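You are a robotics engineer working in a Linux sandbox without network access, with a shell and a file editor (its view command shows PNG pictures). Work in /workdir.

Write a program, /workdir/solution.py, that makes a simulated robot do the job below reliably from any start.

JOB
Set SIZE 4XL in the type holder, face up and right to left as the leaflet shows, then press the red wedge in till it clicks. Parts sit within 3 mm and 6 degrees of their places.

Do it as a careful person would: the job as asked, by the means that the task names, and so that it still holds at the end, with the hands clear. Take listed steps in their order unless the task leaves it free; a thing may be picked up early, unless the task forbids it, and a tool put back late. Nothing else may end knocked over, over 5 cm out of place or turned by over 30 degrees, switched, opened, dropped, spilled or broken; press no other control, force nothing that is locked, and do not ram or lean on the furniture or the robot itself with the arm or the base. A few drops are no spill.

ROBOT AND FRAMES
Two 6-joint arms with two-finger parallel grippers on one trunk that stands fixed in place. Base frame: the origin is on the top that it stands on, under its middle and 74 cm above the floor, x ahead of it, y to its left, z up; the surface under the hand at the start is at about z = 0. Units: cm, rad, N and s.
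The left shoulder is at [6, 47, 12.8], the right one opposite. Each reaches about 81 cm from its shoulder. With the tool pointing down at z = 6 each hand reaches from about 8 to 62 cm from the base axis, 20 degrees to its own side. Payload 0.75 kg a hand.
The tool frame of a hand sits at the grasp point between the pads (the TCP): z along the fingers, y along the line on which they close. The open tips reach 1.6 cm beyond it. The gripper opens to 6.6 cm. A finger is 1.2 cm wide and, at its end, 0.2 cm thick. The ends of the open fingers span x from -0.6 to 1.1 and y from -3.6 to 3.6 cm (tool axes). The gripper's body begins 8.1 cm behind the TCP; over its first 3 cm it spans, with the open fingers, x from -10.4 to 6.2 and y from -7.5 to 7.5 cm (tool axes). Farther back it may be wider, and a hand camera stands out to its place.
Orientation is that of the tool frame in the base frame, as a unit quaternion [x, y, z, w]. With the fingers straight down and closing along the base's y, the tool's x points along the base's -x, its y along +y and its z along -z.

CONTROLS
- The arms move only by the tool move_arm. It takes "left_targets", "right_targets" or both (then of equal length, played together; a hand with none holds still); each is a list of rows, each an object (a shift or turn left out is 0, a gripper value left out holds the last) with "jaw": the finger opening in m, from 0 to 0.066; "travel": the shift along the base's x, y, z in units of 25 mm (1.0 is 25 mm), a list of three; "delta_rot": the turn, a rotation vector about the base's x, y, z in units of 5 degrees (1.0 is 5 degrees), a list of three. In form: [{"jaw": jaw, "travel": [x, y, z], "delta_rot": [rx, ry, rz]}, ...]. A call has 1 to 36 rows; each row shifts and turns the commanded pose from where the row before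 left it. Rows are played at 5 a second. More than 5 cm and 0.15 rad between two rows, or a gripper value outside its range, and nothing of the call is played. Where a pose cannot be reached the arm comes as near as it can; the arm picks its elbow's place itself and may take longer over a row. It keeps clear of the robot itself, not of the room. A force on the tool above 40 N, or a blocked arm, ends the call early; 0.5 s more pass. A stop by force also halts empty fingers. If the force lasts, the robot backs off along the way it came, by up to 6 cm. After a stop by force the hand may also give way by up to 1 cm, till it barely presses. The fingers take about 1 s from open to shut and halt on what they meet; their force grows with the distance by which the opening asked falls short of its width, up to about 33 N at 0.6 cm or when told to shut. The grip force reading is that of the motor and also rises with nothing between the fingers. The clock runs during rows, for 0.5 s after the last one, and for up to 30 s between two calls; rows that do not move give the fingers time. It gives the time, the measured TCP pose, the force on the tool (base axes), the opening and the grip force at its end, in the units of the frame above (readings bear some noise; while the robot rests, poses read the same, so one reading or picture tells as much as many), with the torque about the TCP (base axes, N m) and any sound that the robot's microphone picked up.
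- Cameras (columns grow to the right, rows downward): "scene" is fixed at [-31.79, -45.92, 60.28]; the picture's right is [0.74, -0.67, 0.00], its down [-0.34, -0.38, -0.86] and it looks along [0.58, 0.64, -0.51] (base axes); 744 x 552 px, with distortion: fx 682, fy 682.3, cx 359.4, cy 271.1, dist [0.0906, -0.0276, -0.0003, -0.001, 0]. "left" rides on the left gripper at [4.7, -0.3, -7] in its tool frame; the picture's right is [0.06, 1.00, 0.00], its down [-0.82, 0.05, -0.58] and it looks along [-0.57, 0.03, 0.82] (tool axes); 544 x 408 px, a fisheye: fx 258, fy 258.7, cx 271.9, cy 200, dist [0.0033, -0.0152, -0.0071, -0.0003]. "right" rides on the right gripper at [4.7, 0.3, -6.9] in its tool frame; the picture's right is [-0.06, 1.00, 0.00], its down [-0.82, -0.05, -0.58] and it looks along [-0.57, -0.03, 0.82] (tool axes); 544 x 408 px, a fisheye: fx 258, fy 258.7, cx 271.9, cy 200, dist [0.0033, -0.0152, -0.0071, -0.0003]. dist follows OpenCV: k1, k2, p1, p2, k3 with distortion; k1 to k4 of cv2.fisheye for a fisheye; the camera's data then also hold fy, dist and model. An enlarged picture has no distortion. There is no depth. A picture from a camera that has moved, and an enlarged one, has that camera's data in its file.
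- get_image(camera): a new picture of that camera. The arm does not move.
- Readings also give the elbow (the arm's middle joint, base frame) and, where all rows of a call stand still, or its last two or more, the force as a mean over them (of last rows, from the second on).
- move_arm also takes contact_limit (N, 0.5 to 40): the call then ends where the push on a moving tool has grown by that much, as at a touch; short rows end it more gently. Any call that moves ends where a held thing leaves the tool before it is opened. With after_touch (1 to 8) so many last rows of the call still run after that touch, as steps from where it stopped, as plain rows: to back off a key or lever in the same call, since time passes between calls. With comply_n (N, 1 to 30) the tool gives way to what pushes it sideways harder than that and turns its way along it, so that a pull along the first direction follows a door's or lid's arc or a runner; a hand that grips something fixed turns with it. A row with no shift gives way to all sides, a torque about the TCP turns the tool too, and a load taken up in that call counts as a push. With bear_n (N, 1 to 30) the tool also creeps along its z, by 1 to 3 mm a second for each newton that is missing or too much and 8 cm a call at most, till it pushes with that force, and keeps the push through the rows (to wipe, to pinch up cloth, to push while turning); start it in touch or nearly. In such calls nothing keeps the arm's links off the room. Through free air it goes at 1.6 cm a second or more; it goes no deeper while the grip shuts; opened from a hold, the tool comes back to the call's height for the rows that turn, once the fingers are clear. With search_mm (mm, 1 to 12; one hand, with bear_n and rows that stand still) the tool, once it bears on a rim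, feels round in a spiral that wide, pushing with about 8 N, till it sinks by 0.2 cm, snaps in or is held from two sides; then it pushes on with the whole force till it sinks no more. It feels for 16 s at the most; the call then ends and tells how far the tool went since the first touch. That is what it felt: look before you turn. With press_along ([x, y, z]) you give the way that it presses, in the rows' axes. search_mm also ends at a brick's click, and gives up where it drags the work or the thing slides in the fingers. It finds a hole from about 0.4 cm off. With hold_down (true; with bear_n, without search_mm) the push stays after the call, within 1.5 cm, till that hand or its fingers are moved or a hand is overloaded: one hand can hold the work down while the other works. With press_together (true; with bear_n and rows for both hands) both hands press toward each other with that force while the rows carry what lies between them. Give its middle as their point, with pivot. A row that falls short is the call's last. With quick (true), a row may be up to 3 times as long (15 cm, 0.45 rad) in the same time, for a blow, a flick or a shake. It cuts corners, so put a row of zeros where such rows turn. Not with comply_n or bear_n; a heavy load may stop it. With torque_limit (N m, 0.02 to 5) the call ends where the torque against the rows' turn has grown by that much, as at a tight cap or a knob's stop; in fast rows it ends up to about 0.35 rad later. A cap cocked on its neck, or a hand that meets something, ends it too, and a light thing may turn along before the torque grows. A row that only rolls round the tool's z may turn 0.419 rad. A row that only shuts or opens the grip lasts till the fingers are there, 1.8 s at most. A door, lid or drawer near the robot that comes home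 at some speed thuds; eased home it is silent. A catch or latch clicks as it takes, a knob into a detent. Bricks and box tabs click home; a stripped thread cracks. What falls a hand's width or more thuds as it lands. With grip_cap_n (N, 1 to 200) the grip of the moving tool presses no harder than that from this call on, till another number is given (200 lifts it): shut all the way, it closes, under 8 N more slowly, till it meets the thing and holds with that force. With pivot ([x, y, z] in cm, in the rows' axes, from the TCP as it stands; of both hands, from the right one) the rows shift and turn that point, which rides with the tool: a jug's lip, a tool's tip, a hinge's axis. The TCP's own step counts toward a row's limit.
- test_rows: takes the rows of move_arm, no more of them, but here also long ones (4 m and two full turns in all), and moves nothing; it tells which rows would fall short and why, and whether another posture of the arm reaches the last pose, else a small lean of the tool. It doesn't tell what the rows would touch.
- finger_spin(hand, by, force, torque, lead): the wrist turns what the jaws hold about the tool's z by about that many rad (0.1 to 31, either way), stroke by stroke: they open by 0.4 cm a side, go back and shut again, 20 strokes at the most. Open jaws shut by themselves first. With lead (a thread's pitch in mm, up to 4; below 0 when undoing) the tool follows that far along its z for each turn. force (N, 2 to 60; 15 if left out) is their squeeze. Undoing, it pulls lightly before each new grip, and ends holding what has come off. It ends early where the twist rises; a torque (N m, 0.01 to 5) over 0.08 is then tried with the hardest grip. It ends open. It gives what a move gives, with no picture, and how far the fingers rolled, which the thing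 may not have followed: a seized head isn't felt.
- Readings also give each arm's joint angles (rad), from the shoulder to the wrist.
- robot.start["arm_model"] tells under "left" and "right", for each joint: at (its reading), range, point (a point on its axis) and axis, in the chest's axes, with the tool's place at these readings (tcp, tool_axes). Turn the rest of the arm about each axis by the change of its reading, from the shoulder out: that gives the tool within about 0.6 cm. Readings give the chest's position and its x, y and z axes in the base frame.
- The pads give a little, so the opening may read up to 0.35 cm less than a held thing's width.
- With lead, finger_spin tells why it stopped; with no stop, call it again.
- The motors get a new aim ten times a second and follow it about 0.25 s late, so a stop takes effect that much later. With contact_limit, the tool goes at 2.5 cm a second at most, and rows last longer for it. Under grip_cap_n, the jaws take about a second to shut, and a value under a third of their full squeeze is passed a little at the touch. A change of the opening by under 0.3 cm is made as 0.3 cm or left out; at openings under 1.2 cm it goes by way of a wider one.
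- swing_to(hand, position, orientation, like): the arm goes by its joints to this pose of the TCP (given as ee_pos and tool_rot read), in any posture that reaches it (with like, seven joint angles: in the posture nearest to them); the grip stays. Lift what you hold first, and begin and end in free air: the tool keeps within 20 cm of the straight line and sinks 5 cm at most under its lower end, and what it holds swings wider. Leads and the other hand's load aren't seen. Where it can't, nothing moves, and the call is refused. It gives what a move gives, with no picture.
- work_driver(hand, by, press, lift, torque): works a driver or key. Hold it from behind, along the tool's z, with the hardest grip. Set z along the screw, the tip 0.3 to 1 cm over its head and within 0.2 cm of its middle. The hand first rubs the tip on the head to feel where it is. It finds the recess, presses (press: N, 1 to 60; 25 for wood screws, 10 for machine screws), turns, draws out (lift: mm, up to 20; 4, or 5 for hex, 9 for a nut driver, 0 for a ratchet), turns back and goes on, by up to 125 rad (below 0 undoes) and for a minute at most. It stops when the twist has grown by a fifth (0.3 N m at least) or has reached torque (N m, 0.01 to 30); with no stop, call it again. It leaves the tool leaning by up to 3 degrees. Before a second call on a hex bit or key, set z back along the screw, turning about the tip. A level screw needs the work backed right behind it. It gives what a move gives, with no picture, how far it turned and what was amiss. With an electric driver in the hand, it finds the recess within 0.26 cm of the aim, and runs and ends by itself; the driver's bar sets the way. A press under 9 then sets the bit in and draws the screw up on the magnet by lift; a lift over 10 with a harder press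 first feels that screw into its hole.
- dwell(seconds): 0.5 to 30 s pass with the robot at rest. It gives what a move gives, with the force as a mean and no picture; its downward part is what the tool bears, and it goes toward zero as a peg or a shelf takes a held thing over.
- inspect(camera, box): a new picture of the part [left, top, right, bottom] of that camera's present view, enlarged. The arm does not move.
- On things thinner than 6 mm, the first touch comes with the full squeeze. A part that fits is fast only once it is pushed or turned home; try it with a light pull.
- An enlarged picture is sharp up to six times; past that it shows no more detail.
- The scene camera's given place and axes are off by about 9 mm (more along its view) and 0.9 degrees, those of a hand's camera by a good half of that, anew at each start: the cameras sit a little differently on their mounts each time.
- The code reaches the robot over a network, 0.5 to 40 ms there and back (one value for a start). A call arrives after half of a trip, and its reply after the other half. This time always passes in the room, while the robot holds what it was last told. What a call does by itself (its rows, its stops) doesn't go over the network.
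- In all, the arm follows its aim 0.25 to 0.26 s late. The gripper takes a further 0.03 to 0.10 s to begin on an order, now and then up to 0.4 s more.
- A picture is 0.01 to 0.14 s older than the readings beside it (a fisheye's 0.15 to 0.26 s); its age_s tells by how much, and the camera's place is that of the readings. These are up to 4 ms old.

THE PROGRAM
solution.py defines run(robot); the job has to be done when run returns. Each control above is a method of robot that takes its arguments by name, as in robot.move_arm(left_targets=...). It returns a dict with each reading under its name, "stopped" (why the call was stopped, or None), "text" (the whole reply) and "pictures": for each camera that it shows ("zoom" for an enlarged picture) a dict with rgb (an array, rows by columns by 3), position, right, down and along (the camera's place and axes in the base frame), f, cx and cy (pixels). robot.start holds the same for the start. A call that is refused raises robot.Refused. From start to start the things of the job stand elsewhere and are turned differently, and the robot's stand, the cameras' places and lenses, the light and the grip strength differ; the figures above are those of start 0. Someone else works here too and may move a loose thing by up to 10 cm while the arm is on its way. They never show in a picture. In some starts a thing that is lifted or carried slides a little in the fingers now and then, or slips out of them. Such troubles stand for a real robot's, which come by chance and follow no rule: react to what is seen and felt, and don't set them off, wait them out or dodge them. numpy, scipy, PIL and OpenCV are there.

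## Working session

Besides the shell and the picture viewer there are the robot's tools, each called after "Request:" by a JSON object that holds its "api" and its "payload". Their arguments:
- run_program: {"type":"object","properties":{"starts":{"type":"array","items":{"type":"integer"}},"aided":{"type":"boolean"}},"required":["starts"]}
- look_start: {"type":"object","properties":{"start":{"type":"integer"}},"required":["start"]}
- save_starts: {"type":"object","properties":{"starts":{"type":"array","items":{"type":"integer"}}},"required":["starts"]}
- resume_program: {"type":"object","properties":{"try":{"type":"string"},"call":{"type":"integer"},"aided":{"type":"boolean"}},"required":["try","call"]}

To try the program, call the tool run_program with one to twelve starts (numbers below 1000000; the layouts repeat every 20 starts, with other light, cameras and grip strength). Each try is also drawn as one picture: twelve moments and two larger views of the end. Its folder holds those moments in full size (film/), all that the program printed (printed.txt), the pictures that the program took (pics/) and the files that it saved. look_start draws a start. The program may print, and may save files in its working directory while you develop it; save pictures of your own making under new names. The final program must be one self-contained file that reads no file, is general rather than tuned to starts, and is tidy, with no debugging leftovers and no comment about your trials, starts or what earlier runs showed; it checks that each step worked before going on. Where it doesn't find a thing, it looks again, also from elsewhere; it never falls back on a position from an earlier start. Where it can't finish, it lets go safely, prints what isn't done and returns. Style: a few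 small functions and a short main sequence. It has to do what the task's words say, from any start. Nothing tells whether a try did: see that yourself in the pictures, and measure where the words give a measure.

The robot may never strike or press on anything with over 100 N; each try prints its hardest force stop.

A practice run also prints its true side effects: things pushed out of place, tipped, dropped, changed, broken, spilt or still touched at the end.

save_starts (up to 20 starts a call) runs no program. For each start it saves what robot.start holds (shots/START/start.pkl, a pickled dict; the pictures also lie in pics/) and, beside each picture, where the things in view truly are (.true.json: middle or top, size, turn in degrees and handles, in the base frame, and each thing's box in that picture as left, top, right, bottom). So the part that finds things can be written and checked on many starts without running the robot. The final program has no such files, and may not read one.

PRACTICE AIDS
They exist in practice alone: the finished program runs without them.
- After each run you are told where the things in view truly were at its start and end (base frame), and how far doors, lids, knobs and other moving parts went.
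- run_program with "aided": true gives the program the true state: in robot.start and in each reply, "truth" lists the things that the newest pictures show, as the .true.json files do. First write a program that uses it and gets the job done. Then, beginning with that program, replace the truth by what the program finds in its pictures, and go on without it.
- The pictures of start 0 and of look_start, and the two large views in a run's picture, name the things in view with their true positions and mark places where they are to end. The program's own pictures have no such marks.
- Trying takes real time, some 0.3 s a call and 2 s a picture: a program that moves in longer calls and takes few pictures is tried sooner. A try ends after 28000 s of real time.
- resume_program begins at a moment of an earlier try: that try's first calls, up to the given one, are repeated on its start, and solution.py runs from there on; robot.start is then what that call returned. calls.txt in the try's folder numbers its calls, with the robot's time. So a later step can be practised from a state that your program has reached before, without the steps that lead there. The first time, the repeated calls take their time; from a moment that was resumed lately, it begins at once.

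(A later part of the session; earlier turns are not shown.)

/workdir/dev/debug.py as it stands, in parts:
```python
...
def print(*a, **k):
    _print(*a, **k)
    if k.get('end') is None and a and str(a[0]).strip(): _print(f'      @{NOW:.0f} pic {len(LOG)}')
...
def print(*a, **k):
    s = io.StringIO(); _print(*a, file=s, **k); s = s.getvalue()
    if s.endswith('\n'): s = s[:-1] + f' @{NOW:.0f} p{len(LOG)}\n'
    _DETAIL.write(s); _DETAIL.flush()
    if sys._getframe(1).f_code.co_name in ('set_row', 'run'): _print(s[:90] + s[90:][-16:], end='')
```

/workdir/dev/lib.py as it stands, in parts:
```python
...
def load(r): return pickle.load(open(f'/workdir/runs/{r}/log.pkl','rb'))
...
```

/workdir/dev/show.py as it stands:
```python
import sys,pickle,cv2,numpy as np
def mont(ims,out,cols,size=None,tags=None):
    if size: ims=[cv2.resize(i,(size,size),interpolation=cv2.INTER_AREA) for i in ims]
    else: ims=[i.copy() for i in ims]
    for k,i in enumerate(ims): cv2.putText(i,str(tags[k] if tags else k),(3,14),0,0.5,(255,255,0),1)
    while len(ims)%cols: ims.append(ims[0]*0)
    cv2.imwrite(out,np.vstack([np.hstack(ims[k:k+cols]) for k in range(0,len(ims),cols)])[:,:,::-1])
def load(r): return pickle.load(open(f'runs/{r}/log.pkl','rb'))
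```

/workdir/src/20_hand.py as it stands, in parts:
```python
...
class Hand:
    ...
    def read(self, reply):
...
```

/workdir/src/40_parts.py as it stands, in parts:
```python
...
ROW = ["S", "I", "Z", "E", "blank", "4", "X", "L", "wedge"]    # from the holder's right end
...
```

```bash
cd /workdir; cat src/60_work.py
```

```text
# ---------------------------------------------------------------- taking and putting down

OPEN = DEPTH + SLACK


def measure(hand, name, part, reach):
    """A part's match in a close picture, given that it is up to reach off a pose."""
    match = refit_part(close_up(hand, name, part, reach), name, part, reach)
    if match.share < 0.58:
        raise Trouble("it is not where it was")
    return match


def squared(name, held):
    """A part's pose in the tool frame, as the closed pads leave it: centred and flat between them."""
    across = np.argmax(np.abs(held[1, :3]))
    axis = held[:3, across] * np.sign(held[1, across])
    held = pose(held[:3, 3], pose(turn=np.cross(axis, (0, 1, 0)))[:3, :3] @ held[:3, :3])
    return pose((0, -carry(held, corners(name))[:, 1].mean(), 0)) @ held


def pinched(name, held):
    """Whether the pads have a part between them."""
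    pad, ends = carry(inverse(held), (0, 0, TIP - 0.2)), corners(name)[[0, -1]]
    return np.linalg.norm(pad - np.clip(pad, *ends)) < 0.45


def on_its_sides(hand, name, held):
    """Whether the closed pads are as far apart as the sides of a part."""
    return abs(hand.width + 0.12 - thickness(name, held)) < 0.3


def fit_held(view, name, tool, held):
    """The match of a part between the pads, where it may have slid or swivelled from a pose in the tool frame."""
    across = np.abs(held[1, :3])
    doubt = np.r_[0.3 - 0.29 * across, 0.006 + 0.06 * across]
    best = fit_part(view, name, [tool @ squared(name, held)], 0, doubt)
    for angles, reach, enough in ((range(-9, 10, 9), 0.5, 0.78), (range(-45, 46, 9), 1.3, 0.62)):
        if best.share < enough:
            guesses = [tool @ squared(name, inverse(tool) @ guess) for angle in angles
                       for guess in in_depth(view, tool @ turned(y=angle) @ held, middle(name), reach, 0.24)]
            match = fit_part(view, name, guesses, (0, reach), doubt)
            if match.merit > best.merit + 4 and pinched(name, inverse(tool) @ match.frame):
                best = match
    return best


def measure_held(hand, name):
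    match = fit_held(close_up(hand, name, hand.tool @ hand.held, 0.5), name, hand.tool, hand.held)
    if match.share < 0.45:
        raise Trouble("it does not show in the fingers")
    hand.held = inverse(hand.tool) @ match.frame


def measure_resting(hand, name, part, reach):
    """Measure a part that rests on something. One that stands also shows which way is up."""
    part, share, _ = measure(hand, name, part, reach)
    return hand.level(part) if tilt(part) < 30 and share > 0.72 else laid_flat(name, part)


def over(name, part, grip, height):
    """The tool pose of a grip, raised till the fingertips are so high over the part."""
    grasp = part @ inverse(grip.held)
    return raised(grasp, carry(part, corners(name))[:, 2].max() + height - carry(grasp, (0, 0, TIP))[2])


def draw_near(bench, name, part, grip):
    """Go to a few cm over a part. Returns its pose as seen from there."""
    bench.travel(grip.hand, over(name, part, grip, 3))
    return measure_resting(grip.hand, name, part, 2.5)


def aim(name, part, grip):
    """Bring the open fingers to rest just over a part. Returns its pose."""
    for leniency in (1, 1, 1.2, 1.4, 1.6, 1.8):
        grip.hand.settle(over(name, part, grip, 0.9), 0.14)
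        part = measure_resting(grip.hand, name, part, 0.5)
        miss = offset(grip.hand.tool, over(name, part, grip, 0.9))
        if (np.abs(miss) / leniency < (.2, .2, .35, .09, .09, .09)).all():
            return part
    raise Trouble("the fingers could not be brought over it")


def grasp(name, part, grip):
    """Lower the fingers round a part, close them and lift it."""
    hand, tool = grip.hand, part @ inverse(grip.held)
    hand.move(tool, pace=0.4)
    if hand.tool[2, 3] - tool[2, 3] > 0.5:
        raise Trouble("the fingers did not get down to it")
    part = measure(hand, name, part, 0.4).frame
    miss = offset(hand.tool, part @ inverse(grip.held))
    print(' miss', miss[:3], end='')  # DEBUG
    if abs(miss[2]) > 0.3:
        hand.shift((0, 0, max(miss[2], miss[2] / 2)), pace=0.2)
    held = inverse(hand.tool) @ part
    hand.jaw(0)
    if not on_its_sides(hand, name, grip.held):
        raise Trouble("the fingers did not close on it as they should")
    hand.held = held
    hand.shift((0, 0, 3), pace=0.7)


def pick(bench, name):
    """Find a part and take it. Returns the hand that holds it."""
    hand, part = bench.find(name)
    grip, part = choose_grip(bench, name, part, bench.hands)
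    if grip.hand is not hand:
        hand, seen = grip.hand, bench.examine(name, part[:3, 3], [grip.hand])[1]
        grip, part = choose_grip(bench, name, part if seen is None else seen, [hand])
    hand.jaw(thickness(name, grip.held) + SLACK)
    if name == "wedge" and tilt(part) < 30:    # which way round it stands shows only from the side
        part = draw_near(bench, name, part, grip)
        grip, part = choose_grip(bench, name, orient(close_up(hand, name, part, 0), name, part), [hand])
    bench.tried.append((grip, part[:3, 3]))
    grasp(name, aim(name, draw_near(bench, name, part, grip), grip), grip)
    return hand


def release(bench, hand, name):
    bench.note(name, hand.tool @ hand.held)
    bench.tried, hand.held = [], None
    hand.jaw(hand.width + 1.5)
    hand.shift((0, 0, 3.5), pace=0.6)


def put_down(bench, hand, name, steps):
    """Stand or lay the held part on bare table, where it can be taken in a grip with fewer steps left."""
    bench.survey(choose_rest(bench, hand, name, steps)[:2, 3], [hand])
    part = choose_rest(bench, hand, name, steps)
    bench.tried.append((Grip(hand, hand.held, steps, 0), part[:3, 3]))
    bench.travel(hand, raised(part, 6) @ inverse(hand.held))
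    with contextlib.suppress(Trouble):
        measure_held(hand, name)
    hand.move(raised(part, 2.2) @ inverse(hand.held), pace=1)
    hand.bear_down(3)
    release(bench, hand, name)


# ---------------------------------------------------------------- setting the row

HOVER = 2.7    # a height over the seat that is clear of the row


def holder_view(bench, hand, along, radius):
    view = hand.picture(carry(bench.holder, (0, along, RIM)), radius)
    if hand.held is not None:
        view.hide(carry(hand.tool @ hand.held, corners(ROW[len(bench.row)])))
    return view


def sight_holder(bench, hand, view):
    """Find the holder anew, as a hand sees it from where it is. Returns its pose in that view."""
    match = refit_holder(view, bench.holder, bench.row)
    print(f" H{match.share:.2f}", end="")  # DEBUG
    if match.share < 0.75:
        raise Trouble("the holder does not show clearly")
    bench.holder = hand.level(match.frame)
    return match.frame


def sight_slot(bench, hand, along):
    """Refine the holder's pose from close by, where only its place across the slot shows well."""
    def refit(frame):
        guesses = [frame @ pose((x, 0, 0)) for x in np.arange(-1.2, 1.3, 0.08)]
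        outline = functools.partial(holder_outline, row=bench.row)
        return register(view, guesses, outline, (.3, .003, .15, .0003, .015, .03), 0)

    view = holder_view(bench, hand, along, 6)
    match = refit(bench.holder)
    if match.share < 0.6:    # it may be nearer or farther than it seemed from afar
        other = max(map(refit, in_depth(view, match.frame, (0, along, RIM), 0.8, 0.25)), key=lambda match: match.share)
        match = other if other.share > match.share + 0.13 else match
    if match.share < 0.4:
        raise Trouble("the slot does not show clearly")
    print(f' s{match.share * 100:.0f}', end='')  # DEBUG
    bench.holder = match.frame


def held_miss(bench, hand, place):
    """How far the held part is past a pose in the holder's frame."""
    return offset(place, inverse(bench.holder) @ hand.tool @ hand.held)


def bring(bench, hand, place, pace):
    hand.move(bench.holder @ place @ inverse(hand.held), pace)


def rise(bench, hand, entry):
    hand.shift((0, 0, HOVER - held_miss(bench, hand, entry)[2]), pace=0.6)


def line_up(bench, hand, name, entry):
    """Bring the held part to rest just over the slot. Returns False if something is in its way."""
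    bring(bench, hand, raised(entry, HOVER + 0.8), 1.5)
    sight_slot(bench, hand, entry[1, 3])
    measure_held(hand, name)
    for attempt in range(6):
        hand.settle(bench.holder @ raised(entry, HOVER) @ inverse(hand.held), (.2, .07, .25))
        bring(bench, hand, raised(entry, 1.4), 0.25)
        if held_miss(bench, hand, entry)[2] > 1.85:
            return False
        sight_slot(bench, hand, entry[1, 3])
        measure_held(hand, name)
        miss = held_miss(bench, hand, raised(entry, 1.4))
        print('', miss[:3], end='')  # DEBUG
        if (np.abs(miss) < np.array([.11, .3, .5, .06, .035, .04]) * (1 + attempt // 3)).all():
            return True
        rise(bench, hand, entry)
    raise Trouble("it could not be lined up with the slot")


def sink(bench, hand, name, force):
    """Set the held part on the slot's floor, feeling for the slot if it is on the rim. Returns whether it is down."""
    hand.bear_down(force)
    if not hand.clicked and held_miss(bench, hand, seat(name))[2] > 0.4:
        print(' rim', held_miss(bench, hand, seat(name))[:3], end='')  # DEBUG
        hand.feel_for_hole()
        hand.bear_down(force)
    print(' down', held_miss(bench, hand, seat(name))[:3], end='')  # DEBUG
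    return hand.clicked or held_miss(bench, hand, seat(name))[2] < 0.45


def slide_past(bench, hand, name, past):
    """Slide the held part along the slot, aiming so far past its seat."""
    way = past - held_miss(bench, hand, seat(name))[1]
    if way * past > 0:
        hand.shift(bench.holder[:3, 1] * way + (0, 0, 0.05), pace=0.15)
    print(' slid', held_miss(bench, hand, seat(name))[:3], end='')  # DEBUG


def lower(bench, hand, name):
    """Lower the held part into the slot and seat it: a type against the row, the wedge against the slot's end."""
    _, short, height = held_miss(bench, hand, seat(name))[:3]
    if name != "wedge":
        hand.shift((0, 0, 0.2 - height), pace=0.25)
    elif short > 0.15:    # the wedge has no room beside its seat
        slide_past(bench, hand, name, -0.05)
    if not sink(bench, hand, name, 4):
        return False
    slide_past(bench, hand, name, 0.25 if name == "wedge" else -0.12)
    return sink(bench, hand, name, 3)


def sight_end(bench, hand, name):
    """Carry the held part over the holder and find that, from where one of its ends shows beside the fingers."""
    tool = bench.holder @ raised(seat(name), 7) @ inverse(hand.held)
    lens = inverse(bench.holder) @ tool @ pose(hand.lens[:3, 3])
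    end = 7 * np.sign(lens[1, 0])
    way = end - (lens[1, 3] + (4 - lens[2, 3]) * lens[1, 2] / lens[2, 2])
    stops = (pose(bench.holder[:3, 1] * way * share) @ tool for share in (1, 0.7, 0.4))
    bench.travel(hand, next((stop for stop in stops if reaches(hand, stop, 0.3)), tool))
    sight_holder(bench, hand, holder_view(bench, hand, end / 2, 10))


def insert(bench, hand, name):
    sight_end(bench, hand, name)
    short = max([0] + [place[1, 3] - seat(other)[1, 3] for other, place in zip(ROW, bench.row)][-1:])
    hand.clicked = False
    for gap in (0, 0.5) if name == "wedge" else (0.8, 1.2):
        entry = pose((0, short + gap, 0)) @ seat(name)
        if line_up(bench, hand, name, entry) and lower(bench, hand, name):
            return
        rise(bench, hand, entry)
    raise Trouble("it would not go into the slot")


def press_knob(bench, hand):
    """Press on the wedge's knob with the closed fingertips."""
    knob = carry(bench.holder @ seat("wedge"), (0, 0, KNOB))
    tool = pose(knob, hand.tool[:3, :3]) @ pose((0, 0, -TIP))
    hand.move(raised(tool, 2), pace=0.6)
    hand.jaw(0)
    hand.settle(raised(tool, 1), 0.15)
    hand.bear_down(3)
    hand.press(25)
    hand.shift((0, 0, 3), pace=0.6)
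    hand.jaw(OPEN)


def press_home(bench, hand):
    """Press the wedge straight in and let go. If that takes more force than the grip bears, press on its knob."""
    hand.press(17)
    print(' pressed', hand.clicked, held_miss(bench, hand, seat("wedge"))[:3], end='')  # DEBUG
    release(bench, hand, "wedge")
    if not hand.clicked:
        press_knob(bench, hand)
    if not hand.clicked:
        raise Trouble("it did not click")
    bench.locked = True


def look_at_row(bench, hands, seen):
    """Look at the holder from above and add the parts that stand in it as they should to those seen."""
    hand, view = bench.look(carry(bench.holder, (0, 0, FLOOR + FACE)), 17, 9.5, hands)
    if view is not None:
        holder = sight_holder(bench, hand, view)
        for name in ROW[:len(bench.row)]:
            place = None if name in seen else spot_set_part(view, holder, name)
            if place is not None:
                seen[name] = place


def check_row(bench, hand):
    """Cut the row back to the parts that are seen in their places, by one hand or the other."""
    names = ROW[:len(bench.row)]
    seen = {"blank": seat("blank")} if "blank" in names[:-1] else {}    # it hardly shows between two letters
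    for hands in ([hand, bench.other(hand)], [bench.other(hand)]):
        if len(seen) < len(names):
            with contextlib.suppress(Trouble):
                look_at_row(bench, hands, seen)
    print('')  # DEBUG
    bench.row = [seen[name] for name in itertools.takewhile(seen.__contains__, names)]
    bench.strays = [name for name in names[len(bench.row):] if name in seen]


def set_part(bench, name):
    """Bring a part to its seat, or to a place on the table where no single grip leads there."""
    hand = bench.holding() or pick(bench, name)
    measure_held(hand, name)
    steps = steps_left(bench, hand, name, hand.held, spare=0.4)
    print('\n' + name, hand.side, 'steps', steps, 'tip', carry(inverse(hand.held), (0, 0, TIP)), 'z', inverse(hand.held)[:3, 2], 'cam', hand.held[0, 1].round(), end='')  # DEBUG
    if steps or bench.strays or not on_its_sides(hand, name, hand.held):
        put_down(bench, hand, name, max(steps, 1))
        bench.strays = bench.strays[:-1]
        print(' put down')  # DEBUG
        return
    insert(bench, hand, name)
    if name == "wedge":
        press_home(bench, hand)
    else:
        release(bench, hand, name)
    bench.row.append(seat(name))
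    check_row(bench, hand)


def recover(bench, name):
    """After a mishap: rise clear, and note where a part that has slipped out will have come down."""
    for hand in bench.hands:
        with contextlib.suppress(Trouble):
            if hand.held is not None:
                hand.jaw(0)
                if hand.width < 0.4:
                    bench.note(name, hand.tool @ hand.held)
                    hand.held = None
            if hand.held is None:
                hand.jaw(max(hand.width, OPEN))
            hand.shift((0, 0, np.clip(CRUISE - hand.tool[2, 3], 0, 4)), pace=0.7)


# ---------------------------------------------------------------- the job

TRIES = 25    # for each part


def get_ready(bench):
    """Calibrate the cameras and look over the whole table."""
    for hand in bench.hands:
        bench.park(hand)
    for hand in bench.hands:
        calibrate(hand)
        hand.jaw(6.6)
    for cell in itertools.chain(CELLS, itertools.takewhile(lambda _: bench.holder is None, np.add(CELLS, 5))):
        bench.survey(cell)
    if bench.holder is None:
        raise Trouble("the holder was not found")


def set_row(bench):
    """Set one part after the other, till the wedge has locked the row."""
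    tries = collections.Counter()
    while not bench.locked:
        name = (bench.strays or [ROW[len(bench.row)]])[-1]
        tries[name] += 1
        hand = bench.holding()
        if tries[name] > TRIES + 3 * bool(hand):
            raise Trouble(f"too many tries with {name}")
        try:
            if hand and (tries[name] % 4 == 0 or tries[name] > TRIES):    # this hold leads nowhere
                put_down(bench, hand, name, 1)
            else:
                set_part(bench, name)
        except (Trouble, ValueError, cv2.error) as trouble:
            print(f"{name}: {trouble}")
            recover(bench, name)


def run(robot):
    bench = Bench(robot)
    try:
        get_ready(bench)
        set_row(bench)
    except Trouble as trouble:
        print(f"Stopped: {trouble}")
    for hand in bench.hands:
        with contextlib.suppress(Trouble):
            bench.park(hand)
    missing = ROW[len(bench.row):]
    print(f"Not seen in place: {', '.join(missing)}" if missing else "The row is set and the wedge has clicked.")
```

```bash
cd /workdir; sed -n 1,62p src/50_plan.py; cat dev/lib.py; cat dev/t_s.py; cat dev/t_wedge.py; cat dev/ls.py dev/mb.py dev/d.sh dev/debug.py dev/drop.py
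```

```text
# ---------------------------------------------------------------- the bench: looking and getting about

BODY = np.array([(x, side * y, z) for side in (1, -1) for x, y, z in (
    (3, 7.5, -8.1), (-3, 7.5, -8.1), (6.2, 3, -8.1), (-6, 3, -8.5), (-10.4, 3, -9.5), (-10.4, 0, -9.5), (5.7, 0, -7))])
FINGERS = np.concatenate([finger_corners(side, 2.7, length)[4:] for side in (1, -1) for length in (4, 6)])
SHOULDERS = np.array([(6, 47, 6), (6, -47, 6)])
CRUISE = 14.5    # a height of the TCP at which a held part passes over everything
CELLS = [(26, 5), (25, -15), (42, -17), (42, -34), (25, -34), (9, -30), (9, -15), (12, 0),
         (42, 0), (42, 17), (25, 20), (42, 34), (25, 34), (9, 30), (9, 16)]
LOOKALIKES = {    # pieces of the holder that have a part's colour
    "wedge": [box((-1.7, 5.75, RIM), (1.7, 6.65, RIM))],
    "blank": [box((-x, -y, 0), (x, y, z)) for x, y, z in ((1.73, 6.6, RIM), (3.44, 7.52, 0.82), (1.19, 9.77, 0.54))]}
Lead = collections.namedtuple("Lead", "kind point oddness")


def cruising(tool):
    return raised(tool, max(0, CRUISE - tool[2, 3]))


def off_mast(points):
    """The distances from the robot's mast, which leans back."""
    return np.hypot(points[:, 0] + 0.4 * np.maximum(points[:, 2] - 9, 0), points[:, 1])


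def reaches(hand, tool, spare=1):
    return all(hand.arm.posture(hand.as_read(frame), spare) is not None for frame in (cruising(tool), tool))


def close_up(hand, name, part, reach):
    return hand.picture(carry(part, middle(name)), (3.2 if name == "wedge" else 2.1) + reach)


class Bench:
    """The two hands and what they have seen of the table."""
    CORNER = np.array([-15, -60])    # of the map, whose cells are 1 cm wide

    def __init__(self, robot):
        self.hands = [Hand(robot, "right"), Hand(robot, "left")]
        self.holder = None
        self.row = []    # the poses of the parts that are set, in the holder's frame
        self.strays = []    # parts that have to come out again because one before them is missing
        self.tried = []    # the grips that have been tried on the present part, each with its place
        self.neighbours = []    # the letters that stand close to the present part, each with its pose
        self.locked = False
        self.leads = []
        self.bare = np.zeros((80, 120), np.uint8)
        self.gaps = np.zeros((80, 120))    # how far the table is bare round each cell

    def cells(self, points):
        return tuple(np.clip(np.rint(points[..., :2] - self.CORNER).astype(int), 0, (79, 119)).T)

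    def room(self, tool, at_holder=False):
        """How far the gripper keeps off the table, the things on it and the robot."""
        points = carry(tool, BODY if at_holder else np.r_[BODY, FINGERS])
        z, wrist = points[:, 2], carry(tool, [(0, 0, -8), (0, 0, -19)])
        margins = [z - np.where(self.gaps[self.cells(points)] > 1.5, 1.2, 3.8),
                   off_mast(points) - np.where(z < 12, 6, 4.5), off_mast(wrist) - 8.7,
                   np.linalg.norm(wrist[0] - SHOULDERS, axis=1) - 19]
        if self.holder is not None:
            local = carry(inverse(self.holder), points)
            margins += [(np.abs(local) - (2, 6.9, 7.3)).max(axis=1),
import sys,pickle,glob,cv2,numpy as np,time
sys.path.insert(0,'/workdir/dev')
from show import mont
np.set_printoptions(precision=2,suppress=True,linewidth=220)
exec(''.join(open(f).read() for f in sorted(glob.glob('/workdir/src/*.py'))))
NAME={'letter s type':'S','letter i type':'I','letter z type':'Z','letter e type':'E','figure four type':'4','letter x type':'X','letter l type':'L','letter t type':'T','letter m type':'M','blank type':'blank','locking wedge':'wedge'}
def load(r): return pickle.load(open(f'/workdir/runs/{r}/log.pkl','rb'))
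def view(e):
    p=dict(e['pic']); p['rgb']=cv2.imdecode(p['rgb'],1)
    v=View(p,e['tool']@e['mount']@inverse(e['tool'])@camera_pose(p))
    for s in(1,-1): v.hide(carry(e['tool'],finger_corners(s,e['width'],5)))
    return v
def draw(v,frame,edges,im=None,col=(255,0,255)):
    im=v.rgb.copy() if im is None else im
    for u in v.pixels(carry(frame,edges[:,0])):
        if np.abs(u).max()<5000: cv2.circle(im,tuple(np.rint(u*8).astype(int)),7,col,-1,cv2.LINE_AA,3)
    return im
def view2(e):
    p=dict(e['pic']); p['rgb']=cv2.imdecode(p['rgb'],1)
    v=View(p,e['camera'] if 'camera' in e else e['correction']@camera_pose(p)); v.shown=cv2.imdecode(e['shown'],0).astype(np.float32)/255
    return v
def overlay(e):
    v=view2(e); im=v.rgb.copy()
    for f,c in zip(e['fits'],[(255,0,255),(0,255,255),(255,255,0),(0,255,0)]*20):
        E=f['edges']; draw(v,f['frame'],E[v.shows(carry(f['frame'],E[:,0]))] if len(E) else E,im,c)
    return im
def rebuild(run,upto):
    class R: start=pickle.load(open(f"/workdir/shots/{int(run.split('start')[1])%20}/start.pkl",'rb'))
    b=Bench(R); L=load(run)
    for e in L[:upto+1]:
        if e['tag']=='survey': b.chart(view2(e))
        h=b.hands[e['side']=='left']; h.skew=e['tool'][:3,:3]@e['reading'][:3,:3].T; h.reading=e['reading']; h.held=e['held']
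        b.holder=e['holder']; b.row=e['row']
    return b,L
exec(open('/workdir/dev/lib.py').read())
import os
D=[]
for d in sorted(glob.glob('/workdir/runs/03[01289]*_start*')+glob.glob('/workdir/runs/043*')):
    run=os.path.basename(d); L=load(run); got=[]
    for i,e in enumerate(L):
        if len(e['row'])==0 and e['tag']=='examine' and L[i-1]['tag']=='examine' and L[i-1]['clock']==e['clock'] and L[i+1]['fits'] and L[i+1]['tag']=='measure':
            f=max(L[i-1]['fits'],key=lambda f:f['q'])['frame']; g=max(L[i+1]['fits'],key=lambda f:f['q'])['frame']
            if tilt(f)<30:
                if f[:3,0]@g[:3,0]<0: f=swivelled('S',f,z=180)
                got=[('close',e,f)]
        if len(e['row'])==0 and e['tag'] in('measure_held',) and got and len(got)<2:
            got.append(('held',e,max(e['fits'],key=lambda f:f['q'])['frame']))
        if len(e['row'])==1 and e['tag']=='look_at_row' and len(got)<3:
            got.append(('row',e,e['fits'][-1]['frame']))
    for k,e,f in got:
        e=dict(e); e['fits']=[]
        D.append((run,k,e,swivelled('S',f,z=180) if run=='043_start49' else f))
pickle.dump(D,open('/tmp/S.pkl','wb')); print(len(D))
exec(open('/workdir/dev/lib.py').read())
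import os
def metric(view,part):
    x,y,z=unit(carry(inverse(part),view.eye)-(0,0,.5)); k=round(np.degrees(np.arctan2(y,x))/90)
    facing=swivelled('wedge',part,z=90*k)
    p=widths(view,facing@pose((DEPTH/2,0,0))); foot=min(np.argmax(p>1),300)
    return round(np.degrees(np.arcsin(max(abs(x),abs(y))))),'xy'[k%2],round(float(p[foot+80]-p[foot+15]),2)
for d in sorted(glob.glob('/workdir/runs/03[1289]*_start*')+glob.glob('/workdir/runs/043*')):
    run=os.path.basename(d); L=load(run); out=[]
    for i,e in enumerate(L):
        if len(e['row'])!=8: continue
        if e['tag']=='pick': f=max(L[i-1]['fits'],key=lambda f:f['q'])['frame']; out.append('P%d%s%+.2f'%metric(view2(e),f))
        if e['tag']=='measure_held' and e['fits']:
            f=max(e['fits'],key=lambda f:f['q'])['frame']
            if tilt(f)<30: out.append('%d%s%+.2f'%metric(view2(e),f))
    print(run[1:].replace('_start','s'),*out[:9],flush=True)
exec(open('/workdir/dev/lib.py').read())
L=load(sys.argv[1]); a,b=(map(float,sys.argv[2:4]) if len(sys.argv)>2 else (0,1e9))
print(' | '.join(f"{i} {e['side'][0]} {e['tag'][:7]} t{e['clock']:.0f} "+','.join(f"{f['q']*100:.0f}" for f in e['fits'][-3:]) for i,e in enumerate(L) if a<=e['clock']<=b))
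exec(open('/workdir/dev/lib.py').read())
# mb.py cols size run:idx,idx ...   (the fit with the best merit-like score only)
ims=[];tags=[]
for a in sys.argv[3:]:
    r,ii=a.split(':'); L=load(r.replace('s','_start'))
    for i in map(int,ii.split(',')):
        e=L[i]; f=dict(e); fits=e['fits'][-3:]
        f['fits']=sorted(fits,key=lambda f:-(f['q']-.5)*len(f['edges']))[:1]
        ims.append(overlay(f)); tags.append(f"{r}:{i} {e['tag'][:9]} "+' '.join(f"{x['q']*100:.0f} t{tilt(x['frame']):.0f}" for x in f['fits']))
mont(ims,'/workdir/dev/a.png',int(sys.argv[1]),int(sys.argv[2]),tags)
#!/bin/bash
# short form of a run's detail
sed -E 's/ H0.[0-9]* s[0-9]+ .* H[01].[0-9]* .* (@[0-9]+ p[0-9]+)$/ ..\1/; s/ H[01].[0-9]* s[0-9]+ .*(: DEV.*)/ ..\1/; s/ tip \[[^]]*\]//; s/ miss \[[^]]*\]//' /workdir/runs/$1/detail.txt | grep -v "^ *$" | cut -c1-${2:-130}

# ---- dev hooks
import pickle, sys
np.set_printoptions(precision=2, suppress=True, linewidth=200)
LOG = []
_View_init = View.__init__
def _init(self, picture, camera):
    _View_init(self, picture, camera)
    p = dict(picture); p['rgb'] = cv2.imencode('.jpg', p['rgb'], [1, 95, cv2.IMWRITE_JPEG_SAMPLING_FACTOR, cv2.IMWRITE_JPEG_SAMPLING_FACTOR_444])[1]
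    self.entry = dict(pic=p, camera=camera, fits=[], tag='')
    LOG.append(self.entry)
    if len(LOG) % 40 == 0: _dump()
View.__init__ = _init
def _mask(view):
    view.entry['shown'] = cv2.imencode('.png', (view.shown * 255).astype(np.uint8))[1]
_register = register
def register(view, guesses, outline, doubt, reach):
    m = _register(view, guesses, outline, doubt, reach); f, q = m[:2]
    view.entry['fits'].append(dict(frame=f, q=q, guess=guesses[len(guesses) // 2], edges=outline(carry(inverse(f), view.eye)).astype(np.float32)))
    _mask(view)
    return m
_picture = Hand.picture
def _pic(self, point, radius):
    v = _picture(self, point, radius)
    f = sys._getframe(1)
    while f.f_code.co_name in ('close_up', 'look', 'look_for'): f = f.f_back
    v.entry.update(side=self.side, tool=self.tool, reading=self.reading, width=self.width, mount=self.mount, held=self.held,
                   tag=f.f_code.co_name, clock=self.reply['clock'], point=np.array(point), row=list(BENCH[0].row) if BENCH else [],
                   holder=BENCH[0].holder if BENCH else None)
    _mask(v)
    return v
Hand.picture = _pic
BENCH = []
_Bench_init = Bench.__init__
def _binit(self, robot):
    _Bench_init(self, robot); BENCH.append(self)
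Bench.__init__ = _binit
_play_rows = Hand.play_rows
def _pr(self, rows, **o):
    global NOW
    try: _play_rows(self, rows, **o)
    finally: NOW = self.reply['clock']
Hand.play_rows = _pr
NOW = 0
_print = print
def print(*a, **k):
    _print(*a, **k)
    if k.get('end') is None and a and str(a[0]).strip(): _print(f'      @{NOW:.0f} pic {len(LOG)}')
def _dump():
    with open('log.pkl', 'wb') as f: pickle.dump(LOG, f)
_run = run
def run(robot):
    try:
        _run(robot)
    finally:
        _dump()
# keep the reply short: details go to a file, troubles to stdout
import io
_DETAIL = open('detail.txt', 'w')
def print(*a, **k):
    s = io.StringIO(); _print(*a, file=s, **k); s = s.getvalue()
    if s.endswith('\n'): s = s[:-1] + f' @{NOW:.0f} p{len(LOG)}\n'
    _DETAIL.write(s); _DETAIL.flush()
    if sys._getframe(1).f_code.co_name in ('set_row', 'run'): _print(s[:90] + s[90:][-16:], end='')

# ---- dev: let parts go at random moments while they are carried, to practise the recovery
_rng = None
_left = {}
_pr2 = Hand.play_rows
def _dropper(self, rows, **o):
    global _rng
    if _rng is None: _rng = np.random.default_rng(int(abs(self.reply['left_ee_pos'][0]) * 100 + self.fisheye['rgb'].sum() % 1000))
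    n = len(BENCH[0].row)
    if self.held is not None and not o and len(rows) > 4 and n < 9:
        if n not in _left: _left[n] = int(_rng.choice([1, 1, 1, 2, 2, 3, 4, 5, 6, 8])) if _rng.random() < DROP else -1
        _left[n] -= 1
        if _left[n] == 0:
            k = int(_rng.integers(0, min(len(rows) - 2, 8)))
            rows = [dict(r) for r in rows[:k + 3]]
            rows[k]['jaw'] = (self.width + 0.5) / 100
            _pr2(self, rows)
            self.play = np.zeros(6)
            raise Trouble(f'DEV DROP at {self.tool[:3, 3].round()}')
    return _pr2(self, rows, **o)
Hand.play_rows = _dropper
DROP = 0.45
```

```bash
cd /workdir; ls; ls -d */*043* 2>/dev/null | head
```

```text
detail.txt
dev
pics
runs
shots
solution.py
src
start0
runs/043_start45
runs/043_start46
runs/043_start47
runs/043_start48
runs/043_start49
runs/043_start61
```

```bash
cd /workdir; export OMP_NUM_THREADS=1; dev/d.sh 043_start61 | tail -12; echo; dev/d.sh 043_start45 | sed -n 1,60p
```

```text
S right steps 0 z [-0.   -0.01 -1.  ] cam -1.0 ..@152 p30
I left steps 0 z [ 0.   -0.17 -0.99] cam 1.0 ..@217 p43
Z right steps 0 z [-0.   -0.01 -1.  ] cam -1.0 ..@283 p55
E left steps 0 z [-0.   -0.16 -0.99] cam 1.0 ..@346 p67
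blank left steps 0 z [ 0.   -0.18 -0.98] cam 1.0 ..@414 p79
4 right steps 0 z [-0. -0. -1.] cam 1.0 ..@507 p97
X left steps 0 z [ 0.01  0.01 -1.  ] cam 1.0 ..@590 p113
L right steps 0 z [-0.   -0.18 -0.98] cam 1.0 ..@662 p126
wedge: DEV DROP at [ 7. -3.  6.] @700 p133
wedge right steps 0 z [ 0.    0.17 -0.99] cam 1.0 ..@804 p147
The row is set and the wedge has clicked. @815 p147

S: it is not where it was @114 p20
S right steps 0 z [-0.    0.01 -1.  ] cam 1.0 ..@175 p34
I right steps 0 z [ 0.    0.35 -0.94] cam -1.0 ..@252 p48
Z right steps 0 z [ 0.   -0.02 -1.  ] cam -1.0 H0.96 s68Z: DEV DROP at [23. -8. 11.] @292 p57
Z right steps 2 z [-0.   -1.   -0.02] cam -0.0 put down @378 p65
Z right steps 2 z [-0.   -0.98  0.19] cam -0.0 put down @439 p73
Z right steps 2 z [ 0.   -1.   -0.01] cam -0.0 put down @512 p81
Z right steps 2 z [-0.   -0.98  0.19] cam -0.0 put down @583 p89
Z right steps 2 z [-0.   -0.98  0.19] cam -0.0 put down @674 p99
Z right steps 2 z [-0.02 -1.    0.  ] cam -0.0 put down @735 p107
Z right steps 2 z [ 0.14 -0.99  0.  ] cam -0.0 put down @789 p115
Z right steps 2 z [-0.   -1.    0.01] cam 0.0 put down @871 p123
Z right steps 2 z [ 0.   -0.99 -0.14] cam -0.0 put down @937 p131
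Z right steps 1 z [ 0.    0.82 -0.57] cam -1.0 put down @1048 p139
Z right steps 2 z [ 0.01 -1.   -0.  ] cam -0.0 put down @1122 p148
Z right steps 1 z [ 0.    0.79 -0.62] cam -1.0 put down @1222 p156
Z right steps 2 z [-0.   -0.95  0.3 ] cam -0.0 put down @1306 p164
Z right steps 2 z [-0.01 -1.    0.  ] cam -0.0 put down @1356 p173
Z right steps 1 z [-0.    0.79 -0.61] cam -1.0 put down @1407 p181
Z right steps 0 z [ 0. -0. -1.] cam -1.0 ..@1481 p196
E left steps 0 z [-0.01 -0.18 -0.98] cam -1.0 ..@1549 p208
blank: DEV DROP at [30. 18.  4.] @1582 p215
blank left steps 2 z [-0. -1.  0.] cam -0.0 put down @1631 p223
blank left steps 1 z [-0.    0.76 -0.65] cam -1.0 put down @1674 p232
blank left steps 0 z [ 0.   -0.2  -0.98] cam 1.0 ..@1747 p246
4: DEV DROP at [ 35. -30.   6.] @1780 p252
4 right steps 0 z [-0.  0. -1.] cam -1.0 ..@1838 p264
X left steps 0 z [ 0.01 -0.18 -0.98] cam 1.0 H0.95 s77X: DEV DROP at [24. -4. 12.] @1880 p273
X right steps 2 z [-0.    1.    0.01] cam 0.0 put down @1945 p284
X left steps 2 z [-0.    0.99 -0.16] cam 0.0 put down @2008 p294
X left steps 1 z [-0.  -0.8 -0.6] cam 1.0 put down @2058 p302
X left steps 0 z [ 0.01 -0.18 -0.98] cam 1.0 ..@2115 p314
L right steps 0 z [-0. -0. -1.] cam 1.0L: DEV DROP at [ 22. -27.  14.] @2150 p321
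L right steps 0 z [-0.   -0.01 -1.  ] cam -1.0 ..@2209 p333
wedge right steps 1 z [ 0.  0. -1.] cam 0.0wedge: DEV DROP at [16.  2. 23.] @2277 p348
wedge right steps 0 z [ 0.   -0.01 -1.  ] cam 1.0 ..@2416 p366
The row is set and the wedge has clicked. @2427 p366
```

```bash
cd /workdir; export OMP_NUM_THREADS=1; python dev/t_wedge.py
```

```text
31s10 P17y+0.04 21y+0.02 20y+0.04 20y+0.00
31s11 P20y+0.05 26y+0.04 26y+0.05 26y-2.03 26y+0.00
31s2 P19y+0.04 25y+0.04 25y+0.04 25y-2.06 25y-0.66 25y-1.44 26y+0.05 26y+0.04 26y+0.05
31s4 P24y+0.20 24y+0.04 24y+0.05 24y-1.77
31s7 P19y+0.03 26y+0.05 26y+0.05 26y-0.14 26y-1.08
31s9 P18y+0.02 25y+0.04 25y+0.04 25y-1.91
32s12
32s19 P19y+0.04 23y+0.03 71y+0.01 P19y+0.02 24y+0.03 24y+0.05 24y-1.96
32s23 P18y-0.60 24y+0.03 24y+0.04 24y+0.00
32s26 P22y+0.19 26y+0.04 26y+0.06 26y+0.02
32s33 P14y+0.03 23y+0.05 23y+0.05 23y-1.97 35y-0.11 22y+0.07 P17y+0.03 24y+0.05 24y+0.06
32s34 P16y+0.04 24y+0.05 25y+0.05 25y+0.00
38s20 P20y+0.04 25y+0.05 25y+0.03 26y-0.13
38s25
38s28 P21y+0.19 26y+0.04 26y+0.04 26y-1.94
38s32 P18y+0.04 24y+0.04 24y+0.03 24y-1.95
38s35 P16y+0.03 25y+0.03 25y+0.05 25y-1.96
38s36 P16y+0.06 24y+0.04 25y+0.05 24y+0.03
39s41 P5x+0.18 5y+0.67 5y+0.33 5y+0.23 5y+0.25 6y-0.03 11y-0.08 9y-0.09 9y-0.09
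39s42 P18y+0.02 24y+0.05 24y+0.05 24y-1.99
39s43 P19y+0.16 31y+0.05 23y+0.01 24y+0.01 P18y+0.21 22y+0.04 21y+0.02 21y+0.00
39s44 P19y+0.07 25y+0.04 25y+0.04 25y-1.93
43s45 P14y+0.26 26x+0.18 P18y+0.04 28y+0.05 28y+0.06 28y-1.93
43s46 P21y+0.05 25y+0.04 P16y+0.03 24y+0.04 24y+0.04 24y+0.03
43s47 P17y+0.03 25y+0.06 75x+0.18 P19y+0.05 25y+0.04 24y+0.06 24y-0.13 24y-0.12
43s48 P23y+0.19 25y+0.03 25y+0.05 25y-0.11
43s49 P19y+0.03 P19y+0.03 27y+0.04 27y+0.05 27y+0.04 27y+0.04
43s61 P4y+0.27 P2y+0.15 16y+0.20 15y+0.24 15y-0.19
```

```bash
cd /workdir; export OMP_NUM_THREADS=1; python dev/ls.py 043_start45 290 600; cat > /tmp/t1.py <<'E'
exec(open('/workdir/dev/lib.py').read())
L=load('043_start45')
for i in range(57,182):
    e=L[i]
    if e['tag'] in('examine','measure_held') and e['fits']:
        f=max(e['fits'][-2:],key=lambda f:f['q']); F=f['frame']
        print(i,e['side'][0],e['tag'][:9],f"{f['q']:.2f}",F[:3,3].round(0),'z',F[:3,2].round(1),'x',F[:3,0].round(1))
E
python /tmp/t1.py | head -70
```

```text
57 r examine t300 95,97,89 | 58 r examine t300  | 59 r measure t308 96 | 60 r measure t314 80,82,81 | 61 r measure t316 83,85 | 62 r measure t320 77,79 | 63 r survey t339  | 64 r measure t367 77,80 | 65 r examine t380 68,73,97 | 66 r examine t380  | 67 r measure t394 92 | 68 r measure t396 91 | 69 r measure t398 87 | 70 r measure t401 87 | 71 r survey t407  | 72 r measure t429 89 | 73 r examine t441 70,78,95 | 74 r examine t441  | 75 r measure t454 99 | 76 r measure t458 78,78,78 | 77 r measure t460 83,80,82 | 78 r measure t463 83 | 79 r survey t479  | 80 r measure t502 76,78 | 81 r examine t514 69,75,96 | 82 r examine t514  | 83 r measure t528 95 | 84 r measure t533 90 | 85 r measure t534 87 | 86 r measure t537 86 | 87 r survey t555  | 88 r measure t572 88 | 89 l examine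 t597 73,73,93 | 90 l examine t597 
57 r examine 0.97 [ 23. -10.   5.] z [ 0.  -0.1  1. ] x [-1.   0.1  0. ]
62 r measure_h 0.79 [24. -9.  9.] z [ 0.9  0.4 -0. ] x [-0.4  0.9 -0. ]
64 r measure_h 0.80 [13. -3.  7.] z [-0.6  0.8 -0. ] x [-0.8 -0.6 -0. ]
65 r examine 0.97 [12. -3.  1.] z [-0.7  0.8 -0.1] x [ 0.8  0.7 -0. ]
70 r measure_h 0.87 [12. -2.  4.] z [-0.6  0.8 -0. ] x [-0.8 -0.6  0. ]
72 r measure_h 0.89 [14. -7.  7.] z [ 0.3 -0.9 -0. ] x [0.9 0.3 0. ]
73 r examine 0.95 [14. -7.  1.] z [ 0.4 -0.9  0.1] x [0.9 0.4 0. ]
78 r measure_h 0.83 [14. -6.  4.] z [ 0.3 -0.9  0. ] x [ 0.9  0.3 -0. ]
80 r measure_h 0.78 [13. -3.  7.] z [-0.6  0.8  0. ] x [-0.8 -0.6 -0. ]
81 r examine 0.96 [12. -3.  1.] z [-0.7  0.7 -0.1] x [ 0.7  0.7 -0. ]
86 r measure_h 0.86 [12. -2.  4.] z [-0.6  0.8 -0. ] x [-0.8 -0.6  0. ]
88 r measure_h 0.88 [13.  1.  7.] z [-0.6  0.8  0. ] x [-0.8 -0.6 -0. ]
89 l examine 0.93 [14.  1.  0.] z [-0.7  0.7 -0.1] x [0.7 0.7 0. ]
91 r examine 0.99 [12.  1.  1.] z [-0.7  0.7  0. ] x [0.7 0.7 0. ]
96 r measure_h 0.89 [12.  1.  4.] z [-0.6  0.8 -0. ] x [-0.8 -0.6  0. ]
98 r measure_h 0.89 [12. -7.  7.] z [ 0.3  0.9 -0. ] x [-0.9  0.3  0. ]
99 r examine 0.93 [11. -7.  1.] z [0.3 0.9 0.1] x [-0.9  0.3 -0. ]
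104 r measure_h 0.96 [11. -7.  4.] z [ 0.3  0.9 -0. ] x [-0.9  0.3  0. ]
106 r measure_h 0.98 [12. -3.  7.] z [ 0.  1. -0.] x [-1.  0. -0.]
107 r examine 0.99 [12. -3.  1.] z [-0.  1. -0.] x [ 1.  0. -0.]
112 r measure_h 0.95 [12. -3.  4.] z [ 0.  1. -0.] x [-1.  0.  0.]
114 r measure_h 0.91 [ 14. -11.   6.] z [-0.3  0.9 -0. ] x [-0.9 -0.3 -0. ]
115 r examine 0.99 [ 14. -12.   1.] z [-0.4  0.9  0. ] x [-0.9 -0.4  0. ]
120 r measure_h 0.82 [ 15. -12.   4.] z [-0.3  0.9 -0. ] x [-0.9 -0.3  0. ]
122 r measure_h 0.80 [11. -5.  7.] z [0.9 0.5 0. ] x [-0.5  0.9 -0. ]
123 r examine 0.91 [10. -5.  1.] z [ 0.9  0.5 -0.1] x [-0.5  0.9 -0. ]
128 r measure_h 0.90 [11. -4.  4.] z [ 0.9  0.5 -0. ] x [-0.5  0.9 -0. ]
130 r measure_h 0.75 [ 14. -11.   6.] z [-0.3  0.9 -0. ] x [-0.9 -0.3 -0. ]
131 r examine 0.95 [ 14. -11.   1.] z [-0.4  0.9 -0.1] x [ 0.9  0.4 -0. ]
136 r measure_h 0.86 [ 14. -11.   3.] z [-0.4  0.9 -0.1] x [ 0.9  0.4 -0. ]
138 r measure_h 0.89 [15. -5.  6.] z [-0.6 -0.8  0.1] x [-0.8  0.6  0. ]
139 r examine 1.00 [12. -4.  1.] z [-0.6 -0.8  0. ] x [ 0.8 -0.6 -0. ]
145 r measure_h 0.90 [13. -4.  4.] z [-0.6 -0.8  0. ] x [ 0.8 -0.6 -0. ]
147 r measure_h 0.93 [ 15. -11.   6.] z [-0.3  0.9 -0. ] x [-0.9 -0.3 -0. ]
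148 r examine 0.98 [ 14. -11.   1.] z [-0.4  0.9  0. ] x [-0.9 -0.4  0. ]
153 r measure_h 0.89 [ 14. -11.   3.] z [-0.3  0.9 -0. ] x [ 0.9  0.3 -0. ]
155 r measure_h 0.91 [15. -3.  6.] z [-0.6 -0.8 -0. ] x [-0.8  0.6  0. ]
156 r examine 0.92 [12. -2.  1.] z [-0.6 -0.8  0. ] x [ 0.8 -0.6 -0. ]
161 r measure_h 0.83 [13. -2.  4.] z [-0.6 -0.8  0.1] x [ 0.8 -0.6 -0. ]
163 r measure_h 0.97 [11. -7.  6.] z [ 0.6  0.8 -0. ] x [-0.8  0.6 -0. ]
164 r examine 0.94 [11. -6.  1.] z [0.6 0.8 0.1] x [-0.8  0.6 -0. ]
170 r measure_h 0.98 [11. -7.  4.] z [ 0.6  0.8 -0. ] x [-0.8  0.6  0. ]
172 r measure_h 0.87 [ 14. -11.   7.] z [-0.3  0.9  0. ] x [-0.9 -0.3  0. ]
173 r examine 0.98 [ 14. -11.   1.] z [-0.4  0.9 -0. ] x [-0.9 -0.4  0. ]
178 r measure_h 0.85 [ 14. -12.   3.] z [-0.4  0.9 -0. ] x [ 0.9  0.4 -0. ]
180 r measure_h 0.78 [ 32. -38.   6.] z [ 0. -0.  1.] x [ 0.9 -0.3 -0. ]
181 r examine 0.91 [ 30. -36.  -0.] z [-0.1 -0.1  1. ] x [-1.   0.3 -0. ]
```

```bash
cd /workdir; export OMP_NUM_THREADS=1; cat > /tmp/t2.py <<'E'
exec(open('/workdir/dev/lib.py').read())
import os
for d in sorted(glob.glob('/workdir/runs/03[89]*_start*')+glob.glob('/workdir/runs/043*')):
    run=os.path.basename(d); L=load(run); out={}
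    for e in L:
        if e['tag']=='measure_held' and len(e['row'])<9 and abs(e['held'][1,0])>.9:
            out.setdefault(ROW[len(e['row'])],set()).add(e['side'][0]+'%.2f'%e['width'])
    print(run[1:],*[k[0]+':'+','.join(sorted(v)[::max(1,len(v)-1)]) for k,v in out.items()])
E
python /tmp/t2.py
```

```text
38_start20 S:r1.68 I:l1.68 Z:r1.68 E:l1.68 b:l1.68 4:l1.68,r1.68 X:l1.68 L:l1.68 w:l1.70
38_start25 S:r1.68 I:r1.68 Z:r1.68 E:l1.68 b:l1.68 4:r1.68 X:l1.69
38_start28 S:r1.68 I:l1.68 Z:l1.68 E:l1.68 b:l1.68 4:l1.68,r1.68 X:l1.69 L:l1.68 w:l1.70
38_start32 S:r1.70 I:l1.70 Z:r1.70 E:l1.70 b:l1.70 4:r1.70 X:l1.70 L:r1.70 w:l1.70
38_start35 S:r1.67,r1.69 I:l1.67 Z:r1.67 E:l1.67 b:l1.67 4:r1.67 X:l1.69 L:r1.67,r1.69 w:l1.69
38_start36 S:r1.68 I:l1.68 Z:r1.68 E:l1.68 b:l1.68 4:r1.68 X:l1.68 L:r1.68 w:r1.71
39_start41 S:r1.67 I:l1.67 Z:r1.67 E:l1.67,r1.67 b:l1.67 4:r1.67 X:l1.69 L:r1.67 w:l1.34,l1.36
39_start42 S:r1.70 I:l1.70 Z:r1.70 E:l1.70 b:l1.70 4:r1.70 X:l1.70 L:r1.70 w:l1.72
39_start43 S:r1.68 I:l1.68 Z:r1.24,r1.68 E:l1.68 b:l1.68 4:r1.68,r1.69 X:l1.69 L:r1.68 w:l1.37,l1.70
39_start44 S:r1.68 I:l1.68,r1.68 Z:r1.68 E:l1.68 b:l1.68 4:r1.68 X:l1.70 L:l1.68,r1.70 w:l1.70
43_start45 S:r1.70 I:r1.70 Z:r1.70 E:l1.70 b:l1.70 4:r1.70 X:l1.70,r1.70 L:r1.70 w:r1.70
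43_start46 S:r1.71 I:l1.71 Z:r1.71 E:l1.71,r1.71 b:l1.71 4:r1.71 X:l1.71 L:l1.71,r1.71 w:l1.71
43_start47 S:r1.68 I:l1.68 Z:l1.68 E:l1.68 b:l1.68 4:r1.68 X:l1.69 L:l1.68,r1.68 w:l1.71
43_start48 S:r1.68 I:l1.68,r1.68 Z:l1.68 E:l1.68 b:l1.68 4:l1.68,r1.68 X:l1.69 L:l1.68 w:l1.70
43_start49 S:r1.68 I:l1.68 Z:r1.68 E:l1.68,r1.68 b:l1.68 4:r1.68 X:l1.68,l1.69 L:r1.68 w:r1.70
43_start61 S:r1.68,r1.72 I:l1.68 Z:r1.68 E:l1.68 b:l1.72 4:r1.68 X:l1.72 L:r1.68,r1.72 w:r1.72
```

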